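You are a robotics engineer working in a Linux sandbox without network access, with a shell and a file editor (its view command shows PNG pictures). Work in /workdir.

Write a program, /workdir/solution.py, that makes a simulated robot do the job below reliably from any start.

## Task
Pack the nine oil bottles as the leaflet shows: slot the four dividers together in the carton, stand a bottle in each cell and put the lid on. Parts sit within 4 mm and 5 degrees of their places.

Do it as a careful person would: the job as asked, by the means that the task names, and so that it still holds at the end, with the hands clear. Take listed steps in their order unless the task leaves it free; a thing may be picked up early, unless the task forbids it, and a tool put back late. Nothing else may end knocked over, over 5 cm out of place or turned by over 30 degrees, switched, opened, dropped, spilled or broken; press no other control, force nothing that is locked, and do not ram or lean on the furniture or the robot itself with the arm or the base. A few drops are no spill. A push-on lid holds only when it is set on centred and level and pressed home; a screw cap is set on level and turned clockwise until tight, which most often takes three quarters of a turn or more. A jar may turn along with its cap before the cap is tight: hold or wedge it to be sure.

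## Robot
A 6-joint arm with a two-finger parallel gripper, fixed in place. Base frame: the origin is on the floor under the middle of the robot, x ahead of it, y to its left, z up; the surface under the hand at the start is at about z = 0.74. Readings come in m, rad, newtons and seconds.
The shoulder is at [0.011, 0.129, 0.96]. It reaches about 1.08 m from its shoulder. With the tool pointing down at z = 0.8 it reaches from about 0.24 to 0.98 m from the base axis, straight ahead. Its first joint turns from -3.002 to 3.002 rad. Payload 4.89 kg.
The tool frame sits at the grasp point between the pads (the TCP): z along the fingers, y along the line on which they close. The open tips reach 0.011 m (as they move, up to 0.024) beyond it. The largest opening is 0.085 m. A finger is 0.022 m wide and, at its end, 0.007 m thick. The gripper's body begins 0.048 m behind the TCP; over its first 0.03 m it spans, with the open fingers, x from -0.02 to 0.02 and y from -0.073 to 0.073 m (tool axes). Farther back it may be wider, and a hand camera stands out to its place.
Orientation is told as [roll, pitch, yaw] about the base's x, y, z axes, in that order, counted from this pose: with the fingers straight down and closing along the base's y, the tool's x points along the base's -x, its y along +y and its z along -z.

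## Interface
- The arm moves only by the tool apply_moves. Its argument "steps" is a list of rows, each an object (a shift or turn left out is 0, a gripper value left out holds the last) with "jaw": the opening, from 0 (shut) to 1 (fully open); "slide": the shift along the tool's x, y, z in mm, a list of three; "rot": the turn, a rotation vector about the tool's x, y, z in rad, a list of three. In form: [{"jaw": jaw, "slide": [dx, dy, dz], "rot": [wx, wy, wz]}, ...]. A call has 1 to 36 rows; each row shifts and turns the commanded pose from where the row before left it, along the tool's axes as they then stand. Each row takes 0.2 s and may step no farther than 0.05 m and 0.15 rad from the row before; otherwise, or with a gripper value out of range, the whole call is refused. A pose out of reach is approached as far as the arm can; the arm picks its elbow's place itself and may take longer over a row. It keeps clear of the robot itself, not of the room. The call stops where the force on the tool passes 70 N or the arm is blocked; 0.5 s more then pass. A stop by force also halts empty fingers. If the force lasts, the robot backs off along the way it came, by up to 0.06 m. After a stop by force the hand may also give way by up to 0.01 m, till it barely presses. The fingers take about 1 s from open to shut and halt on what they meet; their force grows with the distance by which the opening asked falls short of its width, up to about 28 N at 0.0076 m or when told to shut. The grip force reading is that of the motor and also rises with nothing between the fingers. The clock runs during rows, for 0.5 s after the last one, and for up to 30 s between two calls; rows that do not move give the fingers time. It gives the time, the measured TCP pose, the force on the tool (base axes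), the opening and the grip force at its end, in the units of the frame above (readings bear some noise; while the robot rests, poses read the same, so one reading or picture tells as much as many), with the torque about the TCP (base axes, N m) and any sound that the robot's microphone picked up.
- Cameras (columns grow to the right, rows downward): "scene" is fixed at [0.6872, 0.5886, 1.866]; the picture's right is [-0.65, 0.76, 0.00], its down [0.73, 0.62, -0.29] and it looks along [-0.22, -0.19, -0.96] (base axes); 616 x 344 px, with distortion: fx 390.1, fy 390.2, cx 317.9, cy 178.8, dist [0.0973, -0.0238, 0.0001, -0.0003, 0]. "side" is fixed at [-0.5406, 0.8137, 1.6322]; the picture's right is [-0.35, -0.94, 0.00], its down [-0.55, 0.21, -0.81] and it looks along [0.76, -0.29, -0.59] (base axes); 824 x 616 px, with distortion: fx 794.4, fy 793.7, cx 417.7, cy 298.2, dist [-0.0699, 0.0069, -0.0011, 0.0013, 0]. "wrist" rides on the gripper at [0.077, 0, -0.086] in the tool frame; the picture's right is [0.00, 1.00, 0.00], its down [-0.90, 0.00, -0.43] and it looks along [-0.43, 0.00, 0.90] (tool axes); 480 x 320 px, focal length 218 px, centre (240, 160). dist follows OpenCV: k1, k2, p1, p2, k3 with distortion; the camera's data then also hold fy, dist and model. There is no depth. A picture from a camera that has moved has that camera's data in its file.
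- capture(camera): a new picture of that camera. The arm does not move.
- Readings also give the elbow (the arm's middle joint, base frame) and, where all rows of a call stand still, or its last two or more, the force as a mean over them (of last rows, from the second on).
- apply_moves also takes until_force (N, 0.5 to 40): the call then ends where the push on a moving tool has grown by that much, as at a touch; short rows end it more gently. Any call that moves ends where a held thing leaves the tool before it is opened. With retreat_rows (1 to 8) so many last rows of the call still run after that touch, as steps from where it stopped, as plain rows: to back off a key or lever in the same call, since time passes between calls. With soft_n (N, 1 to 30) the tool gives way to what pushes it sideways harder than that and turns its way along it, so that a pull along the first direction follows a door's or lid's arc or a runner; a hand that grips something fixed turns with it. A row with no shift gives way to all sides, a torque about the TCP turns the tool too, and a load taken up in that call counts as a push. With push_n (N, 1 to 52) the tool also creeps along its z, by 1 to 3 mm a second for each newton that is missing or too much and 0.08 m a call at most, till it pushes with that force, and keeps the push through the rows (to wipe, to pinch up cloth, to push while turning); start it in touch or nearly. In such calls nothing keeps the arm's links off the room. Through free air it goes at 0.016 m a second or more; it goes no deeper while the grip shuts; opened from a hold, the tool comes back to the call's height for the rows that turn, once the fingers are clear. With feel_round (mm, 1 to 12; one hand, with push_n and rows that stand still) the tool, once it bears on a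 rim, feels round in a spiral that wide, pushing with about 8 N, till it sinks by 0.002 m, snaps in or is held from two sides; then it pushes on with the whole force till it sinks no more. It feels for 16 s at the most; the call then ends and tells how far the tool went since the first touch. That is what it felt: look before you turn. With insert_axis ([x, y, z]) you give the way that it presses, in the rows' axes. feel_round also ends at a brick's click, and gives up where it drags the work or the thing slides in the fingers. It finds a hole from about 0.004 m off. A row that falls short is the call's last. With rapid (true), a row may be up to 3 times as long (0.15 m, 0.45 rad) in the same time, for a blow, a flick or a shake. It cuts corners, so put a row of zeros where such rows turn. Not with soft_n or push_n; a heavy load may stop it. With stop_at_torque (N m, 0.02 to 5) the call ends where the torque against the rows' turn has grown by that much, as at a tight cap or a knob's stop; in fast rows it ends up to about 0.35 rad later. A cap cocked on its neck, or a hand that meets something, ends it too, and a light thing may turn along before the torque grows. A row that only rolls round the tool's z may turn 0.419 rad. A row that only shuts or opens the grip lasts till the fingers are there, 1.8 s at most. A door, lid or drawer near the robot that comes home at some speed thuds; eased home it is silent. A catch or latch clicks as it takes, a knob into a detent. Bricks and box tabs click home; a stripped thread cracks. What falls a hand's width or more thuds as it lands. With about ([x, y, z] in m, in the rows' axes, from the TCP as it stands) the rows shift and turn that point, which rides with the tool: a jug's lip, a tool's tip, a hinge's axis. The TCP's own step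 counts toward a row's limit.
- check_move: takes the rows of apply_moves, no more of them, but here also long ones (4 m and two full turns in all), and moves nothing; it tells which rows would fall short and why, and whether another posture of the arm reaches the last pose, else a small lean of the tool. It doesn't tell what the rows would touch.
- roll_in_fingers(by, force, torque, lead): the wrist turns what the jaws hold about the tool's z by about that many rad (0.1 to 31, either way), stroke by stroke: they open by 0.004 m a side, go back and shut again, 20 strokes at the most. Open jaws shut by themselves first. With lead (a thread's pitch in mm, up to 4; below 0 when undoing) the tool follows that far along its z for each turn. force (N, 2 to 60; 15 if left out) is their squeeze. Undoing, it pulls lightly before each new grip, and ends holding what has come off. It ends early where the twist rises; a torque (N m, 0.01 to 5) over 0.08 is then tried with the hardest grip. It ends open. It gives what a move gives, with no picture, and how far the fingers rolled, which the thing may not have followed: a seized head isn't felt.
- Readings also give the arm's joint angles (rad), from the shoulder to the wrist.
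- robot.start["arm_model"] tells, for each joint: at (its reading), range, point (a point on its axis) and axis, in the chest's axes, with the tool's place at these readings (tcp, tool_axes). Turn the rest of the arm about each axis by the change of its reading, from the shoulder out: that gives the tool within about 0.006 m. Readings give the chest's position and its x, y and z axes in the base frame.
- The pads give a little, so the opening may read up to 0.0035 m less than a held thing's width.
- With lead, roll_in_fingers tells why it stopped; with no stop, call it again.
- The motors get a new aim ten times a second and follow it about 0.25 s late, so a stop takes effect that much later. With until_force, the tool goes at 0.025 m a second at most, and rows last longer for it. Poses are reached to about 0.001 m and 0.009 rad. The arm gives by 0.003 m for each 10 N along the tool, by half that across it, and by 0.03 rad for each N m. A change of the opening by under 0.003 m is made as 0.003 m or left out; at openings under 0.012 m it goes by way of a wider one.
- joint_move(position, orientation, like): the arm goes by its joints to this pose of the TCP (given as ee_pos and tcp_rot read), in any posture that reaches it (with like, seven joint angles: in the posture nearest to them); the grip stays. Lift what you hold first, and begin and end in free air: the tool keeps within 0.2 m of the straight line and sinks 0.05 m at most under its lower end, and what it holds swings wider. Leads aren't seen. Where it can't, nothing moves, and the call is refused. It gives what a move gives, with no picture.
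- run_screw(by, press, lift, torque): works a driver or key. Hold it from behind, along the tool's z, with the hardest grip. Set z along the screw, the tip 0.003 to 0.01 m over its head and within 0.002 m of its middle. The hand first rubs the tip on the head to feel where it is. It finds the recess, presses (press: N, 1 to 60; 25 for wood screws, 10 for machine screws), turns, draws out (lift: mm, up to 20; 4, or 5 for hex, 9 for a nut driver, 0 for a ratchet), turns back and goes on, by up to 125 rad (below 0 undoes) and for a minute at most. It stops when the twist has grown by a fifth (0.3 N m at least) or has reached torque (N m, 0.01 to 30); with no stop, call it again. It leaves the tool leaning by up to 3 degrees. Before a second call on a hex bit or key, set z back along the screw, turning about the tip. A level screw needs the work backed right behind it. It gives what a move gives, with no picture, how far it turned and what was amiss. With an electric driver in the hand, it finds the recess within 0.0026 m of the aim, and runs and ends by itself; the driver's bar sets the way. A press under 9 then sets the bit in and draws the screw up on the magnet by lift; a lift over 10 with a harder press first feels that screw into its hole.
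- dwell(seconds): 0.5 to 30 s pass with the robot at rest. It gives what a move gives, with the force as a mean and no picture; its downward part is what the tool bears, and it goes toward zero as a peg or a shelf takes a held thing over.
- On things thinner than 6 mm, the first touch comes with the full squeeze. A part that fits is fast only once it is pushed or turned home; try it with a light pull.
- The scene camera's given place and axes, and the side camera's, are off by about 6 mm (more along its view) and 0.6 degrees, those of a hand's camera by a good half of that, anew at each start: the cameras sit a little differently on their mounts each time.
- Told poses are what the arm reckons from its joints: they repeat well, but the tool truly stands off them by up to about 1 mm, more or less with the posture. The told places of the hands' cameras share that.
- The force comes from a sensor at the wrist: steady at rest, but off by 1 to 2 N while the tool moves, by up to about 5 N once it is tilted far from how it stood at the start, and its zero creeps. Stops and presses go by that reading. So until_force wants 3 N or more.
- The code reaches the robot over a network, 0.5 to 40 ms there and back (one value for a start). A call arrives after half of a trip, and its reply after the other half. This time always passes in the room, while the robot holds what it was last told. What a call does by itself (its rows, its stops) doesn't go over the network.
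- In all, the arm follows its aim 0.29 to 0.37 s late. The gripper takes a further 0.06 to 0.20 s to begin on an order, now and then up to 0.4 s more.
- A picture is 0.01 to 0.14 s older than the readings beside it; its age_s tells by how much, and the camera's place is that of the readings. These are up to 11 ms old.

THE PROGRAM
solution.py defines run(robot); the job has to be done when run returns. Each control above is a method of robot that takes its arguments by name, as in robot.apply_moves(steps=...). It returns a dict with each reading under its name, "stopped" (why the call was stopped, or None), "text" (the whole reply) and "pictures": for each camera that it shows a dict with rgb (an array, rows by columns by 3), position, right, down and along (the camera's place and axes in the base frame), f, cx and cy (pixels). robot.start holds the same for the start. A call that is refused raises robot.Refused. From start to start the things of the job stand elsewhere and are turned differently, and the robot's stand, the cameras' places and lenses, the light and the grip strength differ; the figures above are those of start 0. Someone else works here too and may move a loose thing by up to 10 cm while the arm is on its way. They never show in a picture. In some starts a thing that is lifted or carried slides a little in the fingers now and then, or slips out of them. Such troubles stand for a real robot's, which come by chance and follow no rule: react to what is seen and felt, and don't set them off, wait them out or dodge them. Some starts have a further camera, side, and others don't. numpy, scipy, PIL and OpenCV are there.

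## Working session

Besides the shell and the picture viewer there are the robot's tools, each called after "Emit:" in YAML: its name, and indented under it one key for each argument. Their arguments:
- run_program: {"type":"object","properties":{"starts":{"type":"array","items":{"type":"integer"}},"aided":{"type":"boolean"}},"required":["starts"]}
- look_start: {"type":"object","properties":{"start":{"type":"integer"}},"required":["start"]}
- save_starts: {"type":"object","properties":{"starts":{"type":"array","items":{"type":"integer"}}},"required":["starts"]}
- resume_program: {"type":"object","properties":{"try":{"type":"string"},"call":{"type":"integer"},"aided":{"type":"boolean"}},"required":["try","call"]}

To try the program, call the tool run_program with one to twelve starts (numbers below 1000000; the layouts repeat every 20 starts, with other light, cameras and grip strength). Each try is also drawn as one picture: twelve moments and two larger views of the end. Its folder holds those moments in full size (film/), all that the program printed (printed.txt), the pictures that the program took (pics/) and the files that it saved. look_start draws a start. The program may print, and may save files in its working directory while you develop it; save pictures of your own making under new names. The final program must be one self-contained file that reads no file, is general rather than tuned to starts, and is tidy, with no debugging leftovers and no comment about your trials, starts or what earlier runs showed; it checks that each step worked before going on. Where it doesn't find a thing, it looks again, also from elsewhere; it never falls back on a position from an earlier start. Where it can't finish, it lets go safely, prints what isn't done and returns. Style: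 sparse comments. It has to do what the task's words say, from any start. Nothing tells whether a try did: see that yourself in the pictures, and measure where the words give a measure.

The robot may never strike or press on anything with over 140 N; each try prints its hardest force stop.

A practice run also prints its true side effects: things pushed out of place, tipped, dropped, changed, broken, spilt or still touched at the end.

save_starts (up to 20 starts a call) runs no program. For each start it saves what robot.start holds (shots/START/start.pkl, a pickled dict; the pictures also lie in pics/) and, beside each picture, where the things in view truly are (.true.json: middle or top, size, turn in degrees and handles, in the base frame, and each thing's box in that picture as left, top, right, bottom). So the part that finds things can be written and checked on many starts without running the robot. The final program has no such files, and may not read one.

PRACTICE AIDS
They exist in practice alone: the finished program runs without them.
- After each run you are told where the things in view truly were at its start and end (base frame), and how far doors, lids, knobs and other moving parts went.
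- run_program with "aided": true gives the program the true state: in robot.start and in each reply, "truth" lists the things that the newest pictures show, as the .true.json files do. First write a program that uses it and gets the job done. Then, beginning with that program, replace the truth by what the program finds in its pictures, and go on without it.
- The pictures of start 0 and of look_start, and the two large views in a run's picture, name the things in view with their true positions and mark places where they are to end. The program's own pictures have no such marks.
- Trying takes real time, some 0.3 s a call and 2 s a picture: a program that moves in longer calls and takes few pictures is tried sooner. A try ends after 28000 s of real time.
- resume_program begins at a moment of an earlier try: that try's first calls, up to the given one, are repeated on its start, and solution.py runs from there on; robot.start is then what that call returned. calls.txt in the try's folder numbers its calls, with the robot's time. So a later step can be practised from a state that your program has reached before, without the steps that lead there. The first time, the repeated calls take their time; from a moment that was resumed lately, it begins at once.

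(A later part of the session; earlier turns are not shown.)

```bash
cd /workdir; ls; ls src dev runs; wc -l src/*; cat src/10_base.py src/20_view.py
```

```text
__pycache__
dev
pics
runs
shots
solution.py
src
start0
v
dev:
__pycache__
ba.py
ba2.py
build.sh
col.py
ed.py
k1.py
k2.py
k3.py
k4.py
kin.py
l1.py
lib.py
logs.py
mont.py
plan.py
rep.sh
show.py
t1.py
t10.py
t11.py
t2.py
t3.py
t4.py
t5.py
t6.py
t7.py
t8.py
t9.py
tail.py
x1.py
x2.py
x3.py
x4.py

runs:
002_start4
003_start0
004_start0
005_start1
006_start0
006_start4
007_start0
007_start3
007_start4
008_start4
009_start0
009_start3
009_start4
010_start1
010_start12
010_start19
010_start2
010_start28
010_start3
010_start35
010_start6
011_start21
011_start23
011_start24
011_start26
011_start31
011_start32
011_start35
011_start38
012_start20
012_start23
012_start24
012_start26
013_start20
013_start21
013_start26
013_start39

src:
10_base.py
20_view.py
30_fit.py
40_arm.py
50_parts.py
60_eyes.py
65_scene.py
70_job.py
  107 src/10_base.py
  168 src/20_view.py
  174 src/30_fit.py
  178 src/40_arm.py
  111 src/50_parts.py
   88 src/60_eyes.py
  108 src/65_scene.py
  359 src/70_job.py
 1293 total
"""Packs nine oil bottles: dividers into the carton, a bottle into each cell, lid on.

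Poses are 4 x 4 matrices in the base frame, lengths in metres. A part's frame has its
origin in the middle of its underside, x along its length and z up.
"""
from collections import Counter, namedtuple
from contextlib import suppress
from copy import copy
from dataclasses import dataclass
from functools import cache, cached_property, partial
from itertools import product

import cv2
import numpy as np
from scipy.linalg import eigh
from scipy.spatial.transform import Rotation

inv, norm = np.linalg.inv, np.linalg.norm
X, Y, Z = np.eye(3)

TABLE = 0.74
CARTON = np.array([0.091, 0.084, 0.072])  # half length, half width, height
WALL, FLOOR, PITCH = 0.003, 0.004, 0.055
PAD_FACE, PAD_TOP = 0.081, 0.066
LONG = np.array([0.087, 0.0015, 0.064])
CROSS = np.array([0.080, 0.0015, 0.064])
STAND_FLOOR, STAND_PITCH = 0.006, 0.034
LID = np.array([0.096, 0.089, 0.070])
HANDLE = np.array([0.051, 0.0068, 0.099])
HANDLE_UNDERSIDE = 0.089
BODY_RADIUS, CAP_RADIUS = 0.023, 0.0135
BODY_TOP, CAP_FOOT, BOTTLE_TOP = 0.054, 0.089, 0.108
SHOULDER_PROFILE = [(0.023, 0.045), (0.023, 0.0545), (0.0205, 0.062), (0.0155, 0.07)]
CAP_PROFILE = [(0.0135, 0.089), (0.0135, 0.107), (0.0128, 0.108)]


class Failed(Exception):
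    """A step did not work."""


# ---------------------------------------------------------------- geometry

def move(v):
    T = np.eye(4)
    T[:3, 3] = v
    return T


def turn(v):
    T = np.eye(4)
    T[:3, :3] = cv2.Rodrigues(np.array(v, float))[0]
    return T


def nudge(x):
    return move(x[:3]) @ turn(x[3:6])


def rotvec(T):
    return Rotation.from_matrix(T[:3, :3]).as_rotvec()


def apply(T, points):
    return np.asarray(points) @ T[:3, :3].T + T[:3, 3]


def unit(v):
    return v / np.maximum(norm(v, axis=-1, keepdims=True), 1e-12)


def wrap(angle, period=2 * np.pi):
    return (angle + period / 2) % period - period / 2


def heading(T):
    return np.arctan2(T[1, 0], T[0, 0])


def standing(xy, z, yaw=0.0):
    return move([xy[0], xy[1], z]) @ turn(Z * yaw)


def apart(A, B):
    """Level distance between two poses."""
    return norm(A[:2, 3] - B[:2, 3])


def lean(T):
    return np.arccos(np.clip(T[2, 2], -1, 1))


def corners(size, foot=0.0):
    return np.array(list(product((-size[0], size[0]), (-size[1], size[1]), (foot, size[2]))))


def ring(radius, z, count=16):
    a = np.linspace(0, 2 * np.pi, count, endpoint=False)
    return np.c_[radius * np.cos(a), radius * np.sin(a), np.full(count, z)]


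def ramp(value, low, high):
    return np.clip((value - low) / (high - low), 0, 1)


DOWN = turn(Y * np.pi)
MOUNT = move([0.0768, 0, -0.0865]) @ turn([-0.3488, -0.3488, 1.5424])


# ---------------------------------------------------------------- pictures

class View:
    """A picture with its camera."""

    def __init__(self, picture):
        self.raw = picture["rgb"].astype(np.float32)
        axes = np.array([picture[k] for k in ("right", "down", "along")]).T
        self.pose = move(picture["position"])
        self.pose[:3, :3] = Rotation.from_matrix(axes).as_matrix()
        self.focal = np.array([picture["f"], picture.get("fy", picture["f"])])
        self.centre = np.array([picture["cx"], picture["cy"]]) - 0.5
        self.dist = picture.get("dist")
        self.free = np.zeros(self.raw.shape[:2], np.float32)
        self.free[2:-2, 2:-2] = 1

    def pixels(self, local):
        """Pixels of points given in the camera's frame."""
        xy = np.clip(local[..., :2] / np.maximum(local[..., 2:], 1e-3), -1.6, 1.6)
        if self.dist is not None:
            r2 = (xy * xy).sum(-1, keepdims=True)
            xy = xy * (1 + self.dist[0] * r2 + self.dist[1] * r2 * r2)
        return xy * self.focal + self.centre

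    def project(self, points):
        return self.pixels(apply(inv(self.pose), points))

    def shifted(self, mount):
        other = copy(self)
        other.pose, other.rgb = self.pose @ mount, self.rgb
        return other

    def without(self, bodies):
        """This view less the outlines of some convex bodies, each given as points."""
        other = self.shifted(np.eye(4))
        other.free = self.free.copy()
        for points in bodies:
            hull = cv2.convexHull(np.round(self.project(points)).astype(np.int32))
            cv2.fillConvexPoly(other.free, hull, 0)
            cv2.polylines(other.free, [hull], True, 0, 3)
        return other

    def sees(self, points):
        return sample(self.free, self.project(points)[None])[0] > 0.99

    @cached_property
    def rgb(self):
        """The picture with colour and brightness balanced on the teal table."""
        r, g, b = np.moveaxis(cv2.blur(self.raw, (5, 5)) + 1, 2, 0)
        teal = (r < 0.83 * g) & (b < 1.25 * g) & (b > 0.75 * g) & (g > 45)
        if teal.mean() < 0.04:
            return self.raw
        level = np.median(g[teal])
        cast = np.array([np.median((r / g)[teal]) / 0.67, 1, np.median((b / g)[teal]) / 1.02])
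        return self.raw * (np.clip(100 / level, 0.7, 1.5) / cast**0.8).astype(np.float32)

    @cached_property
    def classes(self):
        r, g, b = np.moveaxis(np.log(cv2.GaussianBlur(self.rgb, (0, 0), 0.6) + 4), 2, 0)
        warm, blue = r - g, b - g
        lit = ramp(g, 3.0, 3.5)
        red = ramp(warm, 0.42, 0.6)
        yellow = ramp(blue, -0.55, -0.75) * ramp(g, 3.7, 4.1) * (1 - red)
        brown = ramp(warm, 0.04, 0.13) * (1 - red) * (1 - yellow) * lit
        pink = brown * ramp(blue + 0.5 * warm, -0.12, 0.0) * ramp(warm, 0.12, 0.2)
        return {
            "table": ramp(warm, -0.12, -0.25),
            "card": brown * ramp(blue, -0.1, -0.2),
            "carton": brown,
            "pink": pink,
            "yellow": yellow,
            "red": red,
            "pale": ramp(np.abs(warm - 0.02), 0.17, 0.1) * ramp(blue, -0.24, -0.16) * ramp(g, 3.7, 4.1),
            "white": ramp(np.abs(warm), 0.17, 0.1) * ramp(blue, -0.24, -0.14) * ramp(g, 4.4, 4.7),
            "ridge": ramp(cv2.morphologyEx(r, cv2.MORPH_TOPHAT, np.ones((9, 9))), 0.1, 0.5) * lit,
        }


def sample(image, uv, method=cv2.INTER_LINEAR):
    return cv2.remap(image, uv.astype(np.float32), None, method)


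# ---------------------------------------------------------------- finding parts by their colours

# A pattern is a list of level patches (colour, height, x, y, half length, half width, weight).

def both_ends(colour, z, x, y, half_x, half_y, weight):
    return [(colour, z, s * x, s * y, half_x, half_y, weight / 2) for s in (1, -1)]


def surround(colour, z, size, weight, gap=0.007, half=0.005):
    return (both_ends(colour, z, size[0] + gap, 0, half, size[1], weight / 2)
            + both_ends(colour, z, 0, size[1] + gap, size[0], half, weight / 2))


def box_pattern(colour, size):
    pattern = []
    for z in (0, size[2]):
        pattern += surround(colour, z, size, 0.5, gap=-0.005, half=0.004)
        pattern += surround(colour, z, size, -0.3)
    return pattern


LID_PATTERN = (box_pattern("card", LID)
               + both_ends("card", LID[2], 0, 0.055, 0.08, 0.025, 0.4)
               + [("white", HANDLE[2], 0, 0, 0.047, 0.004, 0.6)])

CARTON_PATTERN = (box_pattern("carton", CARTON)
                  + both_ends("pink", PAD_TOP, 0.0835, 0, 0.003, 0.07, 0.7)
                  + [("table", CARTON[2], 0, 0, 0.08, 0.07, -0.6),
                     ("white", CARTON[2], 0, 0, 0.08, 0.07, -0.6)])

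BOTTLE_PATTERN = [("yellow", BOTTLE_TOP, 0, 0, 0.01, 0.01, 0.5),
                  ("yellow", CAP_FOOT, 0, 0, 0.01, 0.01, 0.5),
                  ("table", BODY_TOP, 0, 0, 0.015, 0.015, -0.5),
                  ("white", BODY_TOP, 0, 0, 0.015, 0.015, -0.5)]


def stand_pattern(sizes):
    """The top edges of dividers that stand side by side, the first one at the origin."""
    patches = []
    for slot, size in enumerate(sizes):
        y, z, length = slot * STAND_PITCH, STAND_FLOOR + size[2], size[0]
        patches += [("ridge", z, 0, y, length, 0, 0.8),
                    ("card" if size is LONG else "pale", z, 0, y, length, 0.002, 0.3)]
        for s in (1, -1):
            patches += [("ridge", z, 0, y + s * 0.006, length, 0, -0.4),
                        ("ridge", z, s * (length - 0.006), y, 0.005, 0, 0.1),
                        ("ridge", z, s * (length + 0.007), y, 0.005, 0, -0.1)]
    return [(*patch[:6], patch[6] / len(sizes)) for patch in patches]


def search(view, pattern, table, centre, reach, cell, yaws, count=1, spacing=0.04):
    """The best places of a pattern within reach of centre, as (score, xy, yaw)."""
    size = max(np.hypot(abs(p[2]) + p[4], abs(p[3]) + p[5]) for p in pattern)
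    inner = int(reach / cell)
    outer = inner + int(size / cell) + 2
    steps = np.arange(-outer, outer + 1) * cell
    grid = np.stack(np.meshgrid(steps, steps), -1) + centre
    planes = {}
    for colour, z in {p[:2] for p in pattern}:
        uv = view.project(np.dstack([grid, np.full(grid.shape[:2], table + z)]))
        planes[colour, z] = sample(((view.classes[colour] - 0.2) * view.free).astype(np.float32), uv) + 0.2

    core = slice(outer - inner, outer + inner + 1)
    offsets = grid[core, core] - centre
    penalty = 10 * (norm(offsets, axis=2) > reach)
    found = []
    for yaw in yaws:
        M = cv2.getRotationMatrix2D((outer, outer), np.degrees(yaw), 1)
        turned = {key: cv2.warpAffine(plane, M, plane.shape) for key, plane in planes.items()}
        means = cache(lambda key, *half: cv2.blur(turned[key], [2 * int(h / cell) + 1 for h in half]))
        score = -penalty.astype(np.float32)
        for colour, z, x, y, half_x, half_y, weight in pattern:
            mean = means((colour, z), half_x, half_y)
            i, j = round(y / cell), round(x / cell)
            score += weight * mean[core.start + i:core.stop + i, core.start + j:core.stop + j]
        for _ in range(count):
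            _, best, _, (j, i) = cv2.minMaxLoc(score)
            found.append((best, centre + turn(Z * yaw)[:2, :2] @ offsets[i, j], yaw))
            cv2.circle(score, (j, i), int(spacing / cell), -10, -1)
    kept = []
    for hit in sorted(found, key=lambda h: -h[0]):
        if len(kept) < count and all(norm(hit[1] - k[1]) > spacing for k in kept):
            kept.append(hit)
    return kept
```

```bash
cd /workdir; cat src/30_fit.py src/40_arm.py src/50_parts.py
```

```text
# ---------------------------------------------------------------- measuring parts by their edges

# A model gives, for the eye's place in the part's frame, rows of (point, tangent, outward, colour):
# the colour signal falls as one crosses the edge outward.

RED, GREEN, BLUE = np.eye(3)
WARM, YELLOW = RED - GREEN, GREEN - BLUE


def edge(a, b, outward, colour, count):
    s = (np.arange(count)[:, None] + 0.5) / count
    way = np.subtract(b, a)
    return np.c_[a + s * way, np.tile(np.r_[way, outward, colour], (count, 1))]


def side(axis, sign, size, z, colour, count, extent=0.9, facing=1):
    """One side of a level rectangle; axis is the one that it is square to."""
    middle = np.eye(3)[axis] * sign * size[axis] + Z * z
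    half = np.eye(3)[1 - axis] * size[1 - axis] * extent
    return edge(middle - half, middle + half, np.eye(3)[axis] * sign * facing, colour, count)


SIDES = list(product((0, 1), (1, -1)))


def carton_edges(eye):
    rows = []
    for axis, sign in SIDES:
        beyond = sign * eye[axis] - CARTON[axis]
        rows.append(side(axis, sign, CARTON, CARTON[2], RED, 28))
        if axis == 1 or beyond < -0.04:
            rows.append(side(axis, sign, CARTON - WALL, CARTON[2], RED, 24, 0.85, -1))
        if axis == 0:
            rows.append(side(axis, sign, (PAD_FACE, 0.07), PAD_TOP, RED, 14, facing=-1))
        if beyond > 0.025:
            rows.append(side(axis, sign, CARTON, 0, WARM, 12))
    return np.vstack(rows)


def lid_edges(eye):
    rows = []
    for axis, sign in SIDES:
        beyond = sign * eye[axis] - LID[axis]
        rows.append(side(axis, sign, LID, LID[2], RED if beyond > 0.003 else WARM, 28))
        if beyond > 0.02:
            rows.append(side(axis, sign, LID, 0, WARM, 14))
        facing = sign * eye[axis] > HANDLE[axis]
        if axis == 1:
            rows.append(side(axis, sign, HANDLE, HANDLE_UNDERSIDE if facing else HANDLE[2], BLUE, 10, 0.7))
        elif not facing:
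            rows.append(side(axis, sign, HANDLE, HANDLE[2], BLUE, 3, 0.5))
    return np.vstack(rows)


def top_strip(size, x, half, count):
    rows = np.vstack([side(1, sign, (half, size[1]), size[2], RED, count, 1) for sign in (1, -1)])
    rows[:, 0] += x
    return rows


def divider_edges(size, eye):
    return np.vstack([side(0, sign, size, size[2], RED, 4, 0.4) for sign in (1, -1)]
                     + [top_strip(size, *span) for span in ((-0.056, 0.022, 10), (0, 0.02, 8), (0.056, 0.022, 14))])


def divider_end_edges(size, eye):
    """The end of a held divider that lies under the camera."""
    return np.vstack([side(0, -1, size, size[2] if eye[0] > -size[0] else 0, RED, 8, 0.4),
                      top_strip(size, 0.004 - size[0], 0.003, 5)])


def outline(points, eye, colour, count, behind=None):
    """The outline of a convex body, less what another convex body hides of it."""
    middle = points.mean(0)
    along = unit(middle - eye)
    across = np.linalg.svd(along[None])[2][1:]

    def flat(p):
        return (1000 * ((p - eye) @ across.T) / ((p - eye) @ along)[:, None]).astype(np.float32)

    hull = points[cv2.convexHull(flat(points), returnPoints=False)[:, 0]]
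    hull = np.vstack([hull, hull[:1]])
    length = np.r_[0, np.cumsum(norm(np.diff(flat(hull), axis=0), axis=1))]
    at = (np.arange(count) + 0.5) / count * length[-1]
    spots = np.column_stack([np.interp(at, length, c) for c in hull.T])
    tangents = np.diff(hull, axis=0)[np.searchsorted(length, at) - 1]
    rows = np.c_[spots, tangents, spots - middle, np.tile(colour, (count, 1))]
    if behind is None:
        return rows
    cover = cv2.convexHull(flat(behind))
    return rows[[cv2.pointPolygonTest(cover, tuple(map(float, p)), True) < -8 for p in flat(spots)]]


SHOULDER = np.vstack([ring(r, z, 48) for r, z in SHOULDER_PROFILE])
CAP = np.vstack([ring(r, z, 48) for r, z in CAP_PROFILE])


def bottle_edges(eye):
    return np.vstack([outline(CAP, eye, YELLOW, 40), outline(SHOULDER, eye, WARM - GREEN, 40, behind=CAP)])


def find_edges(view, model, pose, window):
    """Looks up to so many pixels across each model edge.

    Returns the model points in view, their normals in the picture, the edge pixels
    and which of those are clear edges.
    """
    T = inv(view.pose) @ pose
    rows = model(inv(T)[:3, 3])
    rows = rows[view.sees(apply(pose, rows[:, :3]))]
    point, tangent, outward, colour = np.split(rows, 4, axis=1)
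    if not len(rows):
        return point, point[:, :2], point[:, :2], np.zeros(0, bool)
    uv = view.pixels(apply(T, point))
    along = unit(view.pixels(apply(T, point + 1e-4 * unit(tangent))) - uv)
    normal = along[:, ::-1] * (1, -1)
    normal *= np.sign(((view.pixels(apply(T, point + 1e-4 * unit(outward))) - uv) * normal).sum(1))[:, None]

    steps = np.arange(-window - 1, window + 1.01, 0.25)
    across = uv[:, None] + steps[:, None] * normal[:, None]
    profile = sum(sample(view.rgb, across + s * along[:, None], cv2.INTER_CUBIC) for s in (-1, 0, 1)) / 3
    signal = (profile * colour[:, None]).sum(2)
    fall, steps = signal[:, :-6] - signal[:, 6:], steps[3:-3]
    peak = (fall[:, 1:-1] >= fall[:, :-2]) & (fall[:, 1:-1] > fall[:, 2:])
    merit = peak * np.clip(fall[:, 1:-1], 0, None)**0.5 * (1 - 0.4 * (steps[1:-1] / window)**2)
    i, k = np.arange(len(uv)), merit.argmax(1) + 1
    before, best, after = fall[i, k - 1], fall[i, k], fall[i, k + 1]
    offset = steps[k] + 0.125 * np.clip((before - after) / np.minimum(before - 2 * best + after, -1e-6), -2, 2)
    return point, normal, uv + offset[:, None] * normal, peak[i, k - 1] & (best > 5)


Fit = namedtuple("Fit", "pose support mount")


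def fit(views, model, guess, spread, windows=(5, 3, 1.5), pivot=(0, 0, 0), mount_spread=(0,) * 6):
    """Fits a part's pose to the edges in some views, and with mount_spread the camera's mount too.

    spread tells how far the part may be shifted and turned about the pivot. The support is the
    share of edge points that agree, for the way of moving the part where that share is least.
    """
    sigma = np.r_[spread, mount_spread]
    free = np.flatnonzero(sigma)
    sigma, x = sigma[free], np.zeros(12)

    def posed(x):
        return guess @ move(pivot) @ nudge(x[:6]) @ inv(move(pivot)), nudge(x[6:])

    def misses(x, found):
        pose, mount = posed(x)
        return np.concatenate([((v.pixels(apply(inv(v.pose @ mount) @ pose, point)) - uv) * normal).sum(1)
                               for v, (point, normal, uv, _) in zip(views, found)])

    for window in windows:
        pose, mount = posed(x)
        found = [find_edges(v.shifted(mount), model, pose, window) for v in views]
        clear = np.concatenate([f[3] for f in found])
        if clear.sum() < 12:
            return Fit(guess, 0.0, np.eye(4))
        miss, start = misses(x, found), x[free]
        slope = np.column_stack([misses(x + 1e-5 * np.eye(12)[i], found) - miss for i in free]) / 1e-5
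        for scale in np.geomspace(1.5 * window, window / 2, 6):
            left = miss + slope @ (x[free] - start)
            weighted = slope.T * clear / (1 + (left / scale)**2)**2 / (0.5 * window)**2
            x[free] -= np.linalg.solve(weighted @ slope + np.diag(sigma**-2.0),
                                       weighted @ left + x[free] / sigma**2)

    agree = clear & (np.abs(misses(x, found)) < 0.8)
    loose = slope[:, (free < 6) & (sigma >= np.where(free < 3, 0.003, 0.03))]
    everything = loose.T @ loose + 1e-3 * np.eye(loose.shape[1])
    support = eigh(loose[agree].T @ loose[agree], everything, eigvals_only=True)[0]
    pose, mount = posed(x)
    return Fit(pose, min(support, agree.mean()), mount)


# ---------------------------------------------------------------- the arm

def line(A, B, step, swing=0.1):
    """Poses along the straight way from A to B."""
    shift, rotation = B[:3, 3] - A[:3, 3], rotvec(inv(A) @ B)
    count = int(np.ceil(max(norm(shift) / step, norm(rotation) / swing, 1)))
    return [move(shift * s) @ A @ turn(rotation * s) for s in np.arange(1, count + 1) / count]


def raised(T, height):
    return move(Z * height) @ T


def backed(T, distance):
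    return T @ move(-Z * distance)


def slanted(tilt, roll=0.0):
    """The tool pointing down, tipped so that its camera rises, then rolled about x."""
    return turn(X * roll) @ turn(Y * tilt) @ DOWN


def spin_and_tilt(T):
    """Splits a tool's orientation into a turn about the vertical and a level rotation vector."""
    x, y, z, w = Rotation.from_matrix((T @ DOWN)[:3, :3]).as_quat()
    spin = 2 * np.arctan2(z, w)
    return spin, rotvec(turn(-Z * spin) @ T @ DOWN)


def fingertip(opening):
    """How far the fingers reach beyond the TCP."""
    return np.sqrt(0.0575**2 - (opening / 2 - 0.005)**2) - 0.033


def hand_boxes(opening):
    """The hand as boxes (low corner, high corner) in the tool's frame."""
    half, tip = opening / 2, fingertip(opening)
    boxes = [((-0.02, -0.073, -0.078), (0.02, 0.073, -0.048)),
             ((-0.04, -0.045, -0.19), (0.04, 0.045, -0.078)),
             ((-0.06, -0.06, -0.3), (0.06, 0.06, -0.19)),
             ((0.04, -0.02, -0.115), (0.1, 0.02, -0.078))]
    for s in (1, -1):
        boxes += [((-0.011, s * half, tip - 0.04), (0.011, s * (half + 0.008), tip)),
                  ((-0.011, s * half, tip - 0.04), (0.011, s * (half + 0.013), tip - 0.014)),
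                  ((-0.0135, s * half, -0.05), (0.0135, s * (half + 0.031), tip - 0.043)),
                  ((-0.02, s * half, -0.05), (0.02, s * (half + 0.014), tip - 0.048))]
    return boxes


@cache
def hand_points(opening):
    return np.array([point for low, high in hand_boxes(opening) for point in product(
        *[np.linspace(a, b, min(int(abs(b - a) / 0.012) + 2, 7)) for a, b in zip(low, high)])])


def clearance(points, solids):
    """Least distance to upright prisms (pose, (half length, half width, height), corner radius)."""
    least = np.inf
    for pose, size, radius in solids:
        local = apply(inv(pose), points)
        out = np.abs(local[:, :2]) - size[:2]
        side = norm(np.maximum(out, 0), axis=1) + np.minimum(out.max(1), 0) - radius
        out = np.c_[side, local[:, 2] - size[2]]
        least = min(least, (norm(np.maximum(out, 0), axis=1) + np.minimum(out.max(1), 0)).min())
    return least


EMPTY_HEIGHT = 0.18  # of the TCP over the table, when the empty hand travels
CARRY_HEIGHT = 0.138  # of the underside of a carried part


class Arm:
    UPPER, FORE, SIDE, WRIST, TOOL = 0.425, 0.392, 0.134, 0.1, 0.242
    SPAN = 0.085

    def __init__(self, robot):
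        self.robot = robot
        self.base = np.add(robot.start["chest position"], robot.start["arm_model"]["point"][0])
        self.read(robot.start)
        self.aim, self.gain = self.pose, 0.5
        self.safe_height = TABLE + EMPTY_HEIGHT

    def read(self, reply):
        self.pose = move(reply["ee_pos"])
        self.pose[:3, :3] = Rotation.from_euler("xyz", reply["tcp_rot"]).as_matrix() @ DOWN[:3, :3]
        self.opening = reply["grip_width"]
        self.force, self.moment = np.array(reply["contact_force"]), np.array(reply["moment"])

    def polar(self, T):
        x, y = T[:2, 3] - self.base[:2]
        return np.hypot(x, y), np.arctan2(y, x)

    def outward(self, T):
        """The yaw at which the hand's camera faces away from the base."""
        return self.polar(T)[1] + np.pi

    def joints(self, T):
        """The first, elbow and last two joint angles for a pose; the elbow is 0 out of reach."""
        z = T[:3, 2]
        wrist = T[:3, 3] - self.TOOL * z - self.base
        first = np.arctan2(wrist[1], wrist[0]) - np.arcsin(min(1, self.SIDE / norm(wrist[:2])))
        across = np.array([-np.sin(first), np.cos(first), 0])
        link = unit(np.cross(z, across))
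        reach = wrist - self.WRIST * link - self.SIDE * across
        bend = (reach @ reach - self.UPPER**2 - self.FORE**2) / (2 * self.UPPER * self.FORE)
        return (first, np.arccos(np.clip(bend, -1, 1)), np.arccos(z @ across),
                np.arctan2(T[:3, 1] @ link, -T[:3, 0] @ link))

    def reaches(self, T, bend=0.2):
        _, elbow, wrist, last = self.joints(T)
        return bend < elbow < 2.6 and 0.4 < wrist < 2.74 and abs(last) < 3.02

    def drawn_in(self, T):
        """The pose, brought toward the base until the arm is no longer stretched."""
        inward = move(np.r_[unit(self.base[:2] - T[:2, 3]), 0] * 0.002)
        while self.joints(T)[1] < 0.15 and self.polar(T)[0] > 0.5:
            T = inward @ T
        return T

    def follow(self, poses, opening=None, **options):
        """Runs through the poses, a row each. Returns why it stopped short, if it did."""
        grip = {} if opening is None else {"jaw": float(opening / self.SPAN)}
        for first in range(0, len(poses), 36):
            way = [self.aim] + poses[first:first + 36]
            steps = [inv(A) @ B for A, B in zip(way, way[1:])]
            reply = self.robot.apply_moves(
                steps=[{"slide": (1000 * S[:3, 3]).tolist(), "rot": rotvec(S).tolist(), **grip}
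                       for S in steps], **options)
            self.read(reply)
            self.aim = way[-1]
            if reply["stopped"]:
                self.aim, self.gain = self.pose, 0.5
                return reply["stopped"]
        if norm(self.force) < 4:
            # The commanded pose is never told, so the estimate of it is drawn toward the readings.
            error = inv(self.aim) @ self.pose
            self.aim = self.aim @ nudge(self.gain * np.r_[error[:3, 3], rotvec(error)])
            self.gain = max(self.gain / (1 + self.gain), 0.15)
        return None

    def go(self, T, step=0.02, **options):
        return self.follow(line(self.aim, T, step), **options)

    def grip(self, opening):
        self.follow([self.aim], opening)
        self.follow([self.aim] * 2)

    def arc(self, A, B):
        """Poses from A to B round the base, turning the way that the last joint allows."""
        (spin, tilt), (end_spin, end_tilt) = spin_and_tilt(A), spin_and_tilt(B)
        start, end = self.joints(A), self.joints(B)
        allowed = (end[0] - start[0]) - (end[3] - start[3])
        first = np.r_[self.polar(A), A[2, 3], spin, tilt]
        last = np.r_[self.polar(B), B[2, 3], spin + allowed + wrap(end_spin - spin - allowed), end_tilt]
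        change = np.abs(last - first)
        count = int(max(norm(A[:3, 3] - B[:3, 3]) / 0.03, (change[3] + norm(change[4:])) / 0.12)) + 1
        bow = min(0.25 * change[1] + 0.02 * change[3], 0.1) * ramp(max(first[0], last[0]), 0.5, 0.7)
        poses = []
        for s in (1 - np.cos(np.linspace(0, np.pi, count + 2)[1:])) / 2:
            radius, angle, z, spin, *tilt = first + s * (last - first)
            radius -= 4 * bow * s * (1 - s)
            xy = self.base[:2] + radius * np.array([np.cos(angle), np.sin(angle)])
            poses.append(standing(xy, z, spin) @ turn(tilt) @ DOWN)
        return poses

    def travel(self, goal, opening=None):
        """Goes to a goal in free air; unless it is close by, at a height that clears everything."""
        if norm(goal[:3, 3] - self.aim[:3, 3]) < 0.01 and norm(rotvec(inv(self.aim) @ goal)) < 0.12:
            way = [self.aim, goal]
        else:
            up, over = (self.drawn_in(raised(T, max(self.safe_height - T[2, 3], 0))) for T in (self.aim, goal))
            way = [self.aim, up] + [self.drawn_in(T) for T in self.arc(up, over)] + [goal]
        poses = [T for A, B in zip(way, way[1:]) if not np.allclose(A, B) for T in line(A, B, 0.04, 0.14)]
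        stop = self.follow(poses or [goal], opening)
        if stop:
            raise Failed(f"the arm stopped on its way: {stop}")


# ---------------------------------------------------------------- the parts

@dataclass(eq=False)
class Kind:
    name: str
    size: np.ndarray
    edges: object  # edge model
    solids: list  # for clearance, in the part's frame
    pattern: list = ()  # colour pattern
    round: bool = False
    grasps: list = ()  # (cost, tool pose in the part's frame)
    opening: float = 0.026
    widths: tuple = (0, 0)  # what the jaws may read when they hold it
    held_edges: object = None  # edge model in the fingers, if that is another
    slide: tuple = (0, 0, -0.005)  # the way in which the camera can see it slide in the fingers
    play: tuple = ()  # how it may shift there
    lift: float = 0.125  # how far straight up it must be able to go
    entry: list = ()  # (pose relative to its seat, length of the rows that lead there)
    push: float = 5.0  # N, at which it has met something


@dataclass(eq=False)
class Part:
    kind: Kind
    pose: np.ndarray


def prism(size, at=(0, 0, 0), radius=0.0):
    return move(at), np.array(size), radius


def straight_entry(*stages):
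    return [(move(Z * z), step) for z, step in stages]


def divider_entry(size):
    """One low corner goes in first and finds the wall; then the divider is levelled and lowered."""
    rim, corner = CARTON[2] - FLOOR, X * size[0]
    stages = [(-0.003, 0.008, 0.07, 0.005), (-0.003, -0.007, 0.07, 0.002), (0.002, -0.007, 0.07, 0.002),
              (0.002, -0.008, 0, 0.0015), (0, -0.012, 0, 0.002)]
    return ([(move(corner + (x, 0, rim + z)) @ turn(Y * tilt) @ move(-corner), step) for x, z, tilt, step in stages]
            + straight_entry((0.04, 0.004), (0.026, 0.002), (0.008, 0.004), (-0.012, 0.002)))


def divider_kind(name, size):
    grasps = [(abs(tilt - 0.15) + 80 * back, move(Z * (size[2] - 0.008 + back)) @ slanted(tilt))
              for tilt in np.radians(range(-15, 45, 5)) for back in (0, 0.004, 0.008, 0.012)]
    return Kind(name, size, partial(divider_edges, size), [prism(size)], grasps=grasps, opening=0.02,
                widths=(0.0012, 0.005), held_edges=partial(divider_end_edges, size), slide=(0.003, 0, 0),
                play=(0.004, 0.0005, 0, 0, 0, 0), lift=0.09, entry=divider_entry(size), push=15)


def handle_grasps(opening):
    """Square grips of the bar and, for a lid that is out of their reach, grips across its corners."""
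    grasps = []
    for tilt, roll in product(np.radians(range(0, 45, 5)), np.radians((0, 22, -22, 30, -30, 37, -37, 44, -44))):
        G = move(Z * (HANDLE[2] + HANDLE_UNDERSIDE) / 2) @ slanted(tilt, roll)
        back = (LID[2] + 0.0025 - apply(G, hand_points(opening))[:, 2].min()) / -G[2, 2]
        grasps.append((2 + 100 * back if roll else abs(tilt - 0.3), backed(G, back)))
    return grasps


CARTON_KIND = Kind(
    "carton", CARTON, carton_edges,
    [prism((0.005, CARTON[1], CARTON[2]), (s * (CARTON[0] - 0.005), 0, 0)) for s in (1, -1)]
    + [prism((CARTON[0], WALL / 2, CARTON[2]), (0, s * (CARTON[1] - WALL / 2), 0)) for s in (1, -1)],
    CARTON_PATTERN, widths=(0.0012, 0.013), lift=0.06)
LONG_KIND = divider_kind("long divider", LONG)
CROSS_KIND = divider_kind("cross divider", CROSS)
BOTTLE_KIND = Kind(
    "bottle", np.array([BODY_RADIUS, BODY_RADIUS, BOTTLE_TOP]), bottle_edges,
    [prism((0, 0, 0.066), radius=BODY_RADIUS), prism((0, 0, BOTTLE_TOP), radius=CAP_RADIUS)],
    BOTTLE_PATTERN, round=True,
    grasps=[(abs(tilt - 0.33), backed(move(Z * 0.099) @ slanted(tilt), 0.006))
            for tilt in np.radians(range(0, 55, 5))],
    opening=0.043, widths=(0.023, 0.03), play=(0.003, 0.0007, 0.01, 0.006, 0.04, 0),
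    entry=straight_entry((0.076, 0.005), (0.058, 0.0025), (0.008, 0.005), (-0.012, 0.002)))
LID_KIND = Kind(
    "lid", LID, lid_edges, [prism(LID), prism(HANDLE)], LID_PATTERN, grasps=handle_grasps(0.026),
    widths=(0.008, 0.02), play=(0.003, 0.003, 0.005, 0.06, 0.06, 0.01),
    entry=straight_entry((0.072, 0.005), (0.008, 0.003), (-0.012, 0.002)), push=8)
DIVIDER_KINDS = (LONG_KIND, CROSS_KIND)

# A step is a part with its pose in the carton's frame.
DIVIDER_STEPS = ([Part(LONG_KIND, standing((0, s * PITCH / 2), FLOOR)) for s in (1, -1)]
                 + [Part(CROSS_KIND, standing((s * PITCH / 2, 0), FLOOR, np.pi / 2)) for s in (1, -1)])
BOTTLE_STEPS = [Part(BOTTLE_KIND, standing(xy, FLOOR)) for xy in product((-PITCH, 0, PITCH), repeat=2)]
LID_STEP = Part(LID_KIND, move(Z * (FLOOR + BOTTLE_TOP + WALL + 0.001 - LID[2])))


def solids_of(parts):
    return [(part.pose @ T, size, radius) for part in parts for T, size, radius in part.kind.solids]


def bodies_of(parts):
    """Convex point sets that cover some parts in a picture."""
    bodies = []
    for part in parts:
        if part.kind.round:
            bodies += [apply(part.pose, CAP), apply(part.pose, np.r_[SHOULDER, ring(BODY_RADIUS, 0.02)])]
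        else:
            bodies += [apply(pose, corners(size)) for pose, size, _ in solids_of([part])]
    return bodies


def turned_like(pose, like, kind):
    """Of the poses that look the same, the one that is turned most like another."""
    spin = heading(inv(pose) @ like)
    return pose @ turn(Z * (spin if kind.round else spin - wrap(spin, np.pi)))
```

```bash
cd /workdir; cat src/60_eyes.py src/65_scene.py
```

```text
# ---------------------------------------------------------------- looking

ON_TABLE = (0.01, 0.01, 0.0006, 0, 0, 0.1)
SURE, LIKELY = 0.55, 0.3  # support asked of a new sighting, and of a part that is where it was


class Eyes:
    def __init__(self, robot, arm):
        self.robot, self.arm = robot, arm
        self.mount, self.table = MOUNT, TABLE

    def snap(self):
        """A picture of the hand's camera at rest, less the fingers."""
        self.arm.follow([self.arm.aim])
        view = View(self.robot.capture(camera="wrist")["pictures"]["wrist"])
        tool = view.pose @ inv(MOUNT)
        tool[:3, 3] = self.arm.pose[:3, 3]
        view.pose = tool @ self.mount
        view.free[-15:] = 0
        fingers = [list(product(*zip(*box))) for box in hand_boxes(self.arm.opening)[4:]]
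        return view.without([apply(tool, points) for points in fingers])

    def tool(self, view):
        return view.pose @ inv(self.mount)

    def look_at(self, xy, distance, spin=0.2, slope=0.0):
        """Goes where the hand's camera sees a place clear of the fingers, and takes a picture."""
        target = standing(xy, self.table + 0.06)
        ahead = distance * unit(np.array([0, -0.2, 1]))
        for slope in np.arange(slope, 0.9, 0.05):
            T = turn(Z * self.arm.polar(target)[1]) @ turn(-Y * slope) @ turn(Z * (np.pi + spin)) @ slanted(0.25)
            T = move(target[:3, 3] - apply(T @ MOUNT, ahead)) @ T
            T = raised(T, max(self.arm.safe_height - T[2, 3], 0))
            if self.arm.reaches(T, 0.3):
                break
        self.arm.travel(self.arm.drawn_in(T))
        return self.snap()

    def confirm(self, view, kind, pose, need=LIKELY):
        """The exact pose of a standing part that is about where it is thought to be, or None."""
        pose = standing(pose[:2, 3], pose[2, 3], heading(pose))
        spread = np.multiply(ON_TABLE, (1, 1, 1, 1, 1, not kind.round))
        fits = [fit([view], kind.edges, pose, spread, windows) for windows in ((3, 1.5), (9, 5, 3, 1.5))]
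        best = max(fits, key=lambda f: f.support)
        return best.pose if best.support >= need else None

    def candidates(self, view, kind, centre, reach, count):
        cell, yaws = (0.002, [0]) if kind.round else (0.003, np.arange(0, np.pi, 0.09))
        hits = search(view, kind.pattern, self.table, centre, reach, cell, yaws, count, 0.025)
        return [standing(xy, self.table, yaw) for score, xy, yaw in hits if score > 0.35]

    def recognise(self, view, kind, centre, reach, count=3):
        """Poses of all standing parts of a kind within reach of a place."""
        poses = []
        for guess in self.candidates(view, kind, centre, reach, count):
            pose = self.confirm(view, kind, guess, SURE)
            if pose is not None and all(apart(pose, other) > 0.02 for other in poses):
                poses.append(pose)
        return poses

    def stand(self, view, kinds, centre, reach):
        """How well some dividers show in their stand, and those dividers."""
        pattern = stand_pattern([kind.size for kind in kinds])
        (score, xy, yaw), = search(view, pattern, self.table, centre, reach, 0.002, np.arange(0, 2 * np.pi, 0.035))
        first = standing(xy, self.table + STAND_FLOOR, yaw)
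        return score, [Part(kind, first @ move(Y * slot * STAND_PITCH)) for slot, kind in enumerate(kinds)]

    def calibrate(self, views, carton):
        """Finds the camera's true place on the hand from views of the carton; returns the carton."""
        result = fit(views, carton_edges, carton, (0.01, 0.01, 0.0005, 0, 0, 0.1), (9, 6, 4, 3, 2, 1.5),
                     mount_spread=(0.004,) * 3 + (0.008,) * 3)
        if result.support < SURE:
            return None
        self.mount, self.table = self.mount @ result.mount, result.pose[2, 3]
        return result.pose

    def in_hand(self, view, kind, held):
        """The pose of a held part in the tool's frame, where it may have slid since held; or None."""
        tool = self.tool(view)
        best = None
        for slid in (0, 1, -1, 2, -2, 3, -3, 4, 5):
            guess = tool @ held @ move(slid * np.array(kind.slide))
            result = fit([view], kind.held_edges or kind.edges, guess, kind.play, (6, 3, 1.5), inv(held)[:3, 3])
            if best is None or result.support > best.support + 0.1:
                best = result
        return inv(tool) @ best.pose if best.support >= LIKELY else None


# ---------------------------------------------------------------- what is where

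class Scene:
    """The carton, what is packed in it and what still waits on the table."""

    def __init__(self, arm, eyes):
        self.arm, self.eyes = arm, eyes
        self.carton = self.home = None
        self.packed, self.loose = [], []
        self.last_seen = {}

    def contents(self, carton):
        return [Part(step.kind, carton @ step.pose) for step in self.packed]

    def solids(self, without=None):
        parts = [Part(CARTON_KIND, self.carton)] + self.contents(self.carton) + self.loose
        return solids_of([part for part in parts if part is not without])

    def waiting(self, kind):
        return [part for part in self.loose if part.kind is kind]

    def forget(self, part):
        self.last_seen[part.kind] = part.pose[:2, 3]
        self.loose = [other for other in self.loose if other is not part
                      and not (part.kind in DIVIDER_KINDS and other.kind in DIVIDER_KINDS)]

    def sweep(self, centre):
        """Places to look at, on both sides of a place."""
        angle = self.arm.polar(standing(centre, 0))[1]
        return [self.arm.base[:2] + radius * np.array([np.cos(angle + side), np.sin(angle + side)])
                for radius, side in ((0.7, -0.28), (0.92, -0.28), (0.88, 0.3), (0.7, 0.6), (0.62, 0.2))]

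    def see_carton(self, view, centre=None, reach=0.13):
        """Brings the carton's pose up to date, if the view shows it."""
        known = self.carton
        centre = known[:2, 3] if centre is None else centre

        def guesses():
            if known is not None:
                yield known, LIKELY
            for pose in self.eyes.candidates(view, CARTON_KIND, centre, reach, 2):
                yield (pose if known is None else turned_like(pose, known, CARTON_KIND)), SURE

        for guess, need in guesses():
            pose = self.eyes.confirm(view.without(bodies_of(self.contents(guess))), CARTON_KIND, guess, need)
            if pose is not None:
                self.carton = standing(pose[:2, 3], self.eyes.table, heading(pose))
                if known is None or apart(pose, known) > 0.02:
                    self.home = self.carton
                return True
        return False

    def find_carton(self, centre, distance=0.42):
        for place in [centre] + self.sweep(centre):
            view = self.eyes.look_at(place, distance)
            if self.see_carton(view, place, 0.3):
                return view
            distance = 0.42
        raise Failed("the carton was not found")

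    def calibrate(self, centre):
        for _ in range(3):
            views = [self.find_carton(centre)]
            centre = self.carton[:2, 3]
            views += [self.eyes.look_at(centre, *vantage)
                      for vantage in ((0.24, -1.3), (0.3, 0.2, 0.35), (0.24, 1.7), (0.21, 0.2))]
            carton = self.eyes.calibrate(views, self.carton)
            if carton is not None:
                self.carton = self.home = carton
                return
        raise Failed("the carton could not be measured")

    def note(self, view, kind, centre, reach):
        """Adds the bottles, or the lid, that a view shows on the table."""
        for pose in self.eyes.recognise(view, kind, centre, reach, 12 if kind.round else 2):
            if (np.abs((inv(self.carton) @ pose)[:2, 3]) < CARTON[:2]).all():
                continue
            same = [part for part in self.waiting(kind) if not kind.round or apart(part.pose, pose) < 0.035]
            if same:
                same[0].pose = turned_like(pose, same[0].pose, kind)
            else:
                self.loose.append(Part(kind, pose))

    def note_stand(self, view, centre, reach):
        """Adds the dividers, if a view shows their stand and a closer look bears that out."""
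        kinds = [step.kind for step in DIVIDER_STEPS if step not in self.packed]
        score, parts = self.eyes.stand(view, kinds, centre, reach)
        if score > 0.6:
            centre = np.mean([part.pose[:2, 3] for part in parts], 0)
            score, parts = self.eyes.stand(self.eyes.look_at(centre, 0.28), kinds, centre, 0.13)
            if score > 0.7:
                self.loose += parts

    def survey(self, wanted):
        """Looks round until it knows of so many waiting parts of each kind, or has looked everywhere."""
        places = [self.last_seen[kind] for kind in wanted if kind in self.last_seen]
        for place in places + self.sweep(self.carton[:2, 3]):
            short = [kind for kind, count in wanted.items() if len(self.waiting(kind)) < count]
            if not short:
                return
            view = self.eyes.look_at(place, 0.4)
            self.note(view, BOTTLE_KIND, place, 0.4)
            if LID_KIND in short:
                self.note(view, LID_KIND, place, 0.3)
            if any(kind in DIVIDER_KINDS for kind in short):
                self.note_stand(view, place, 0.3)
```

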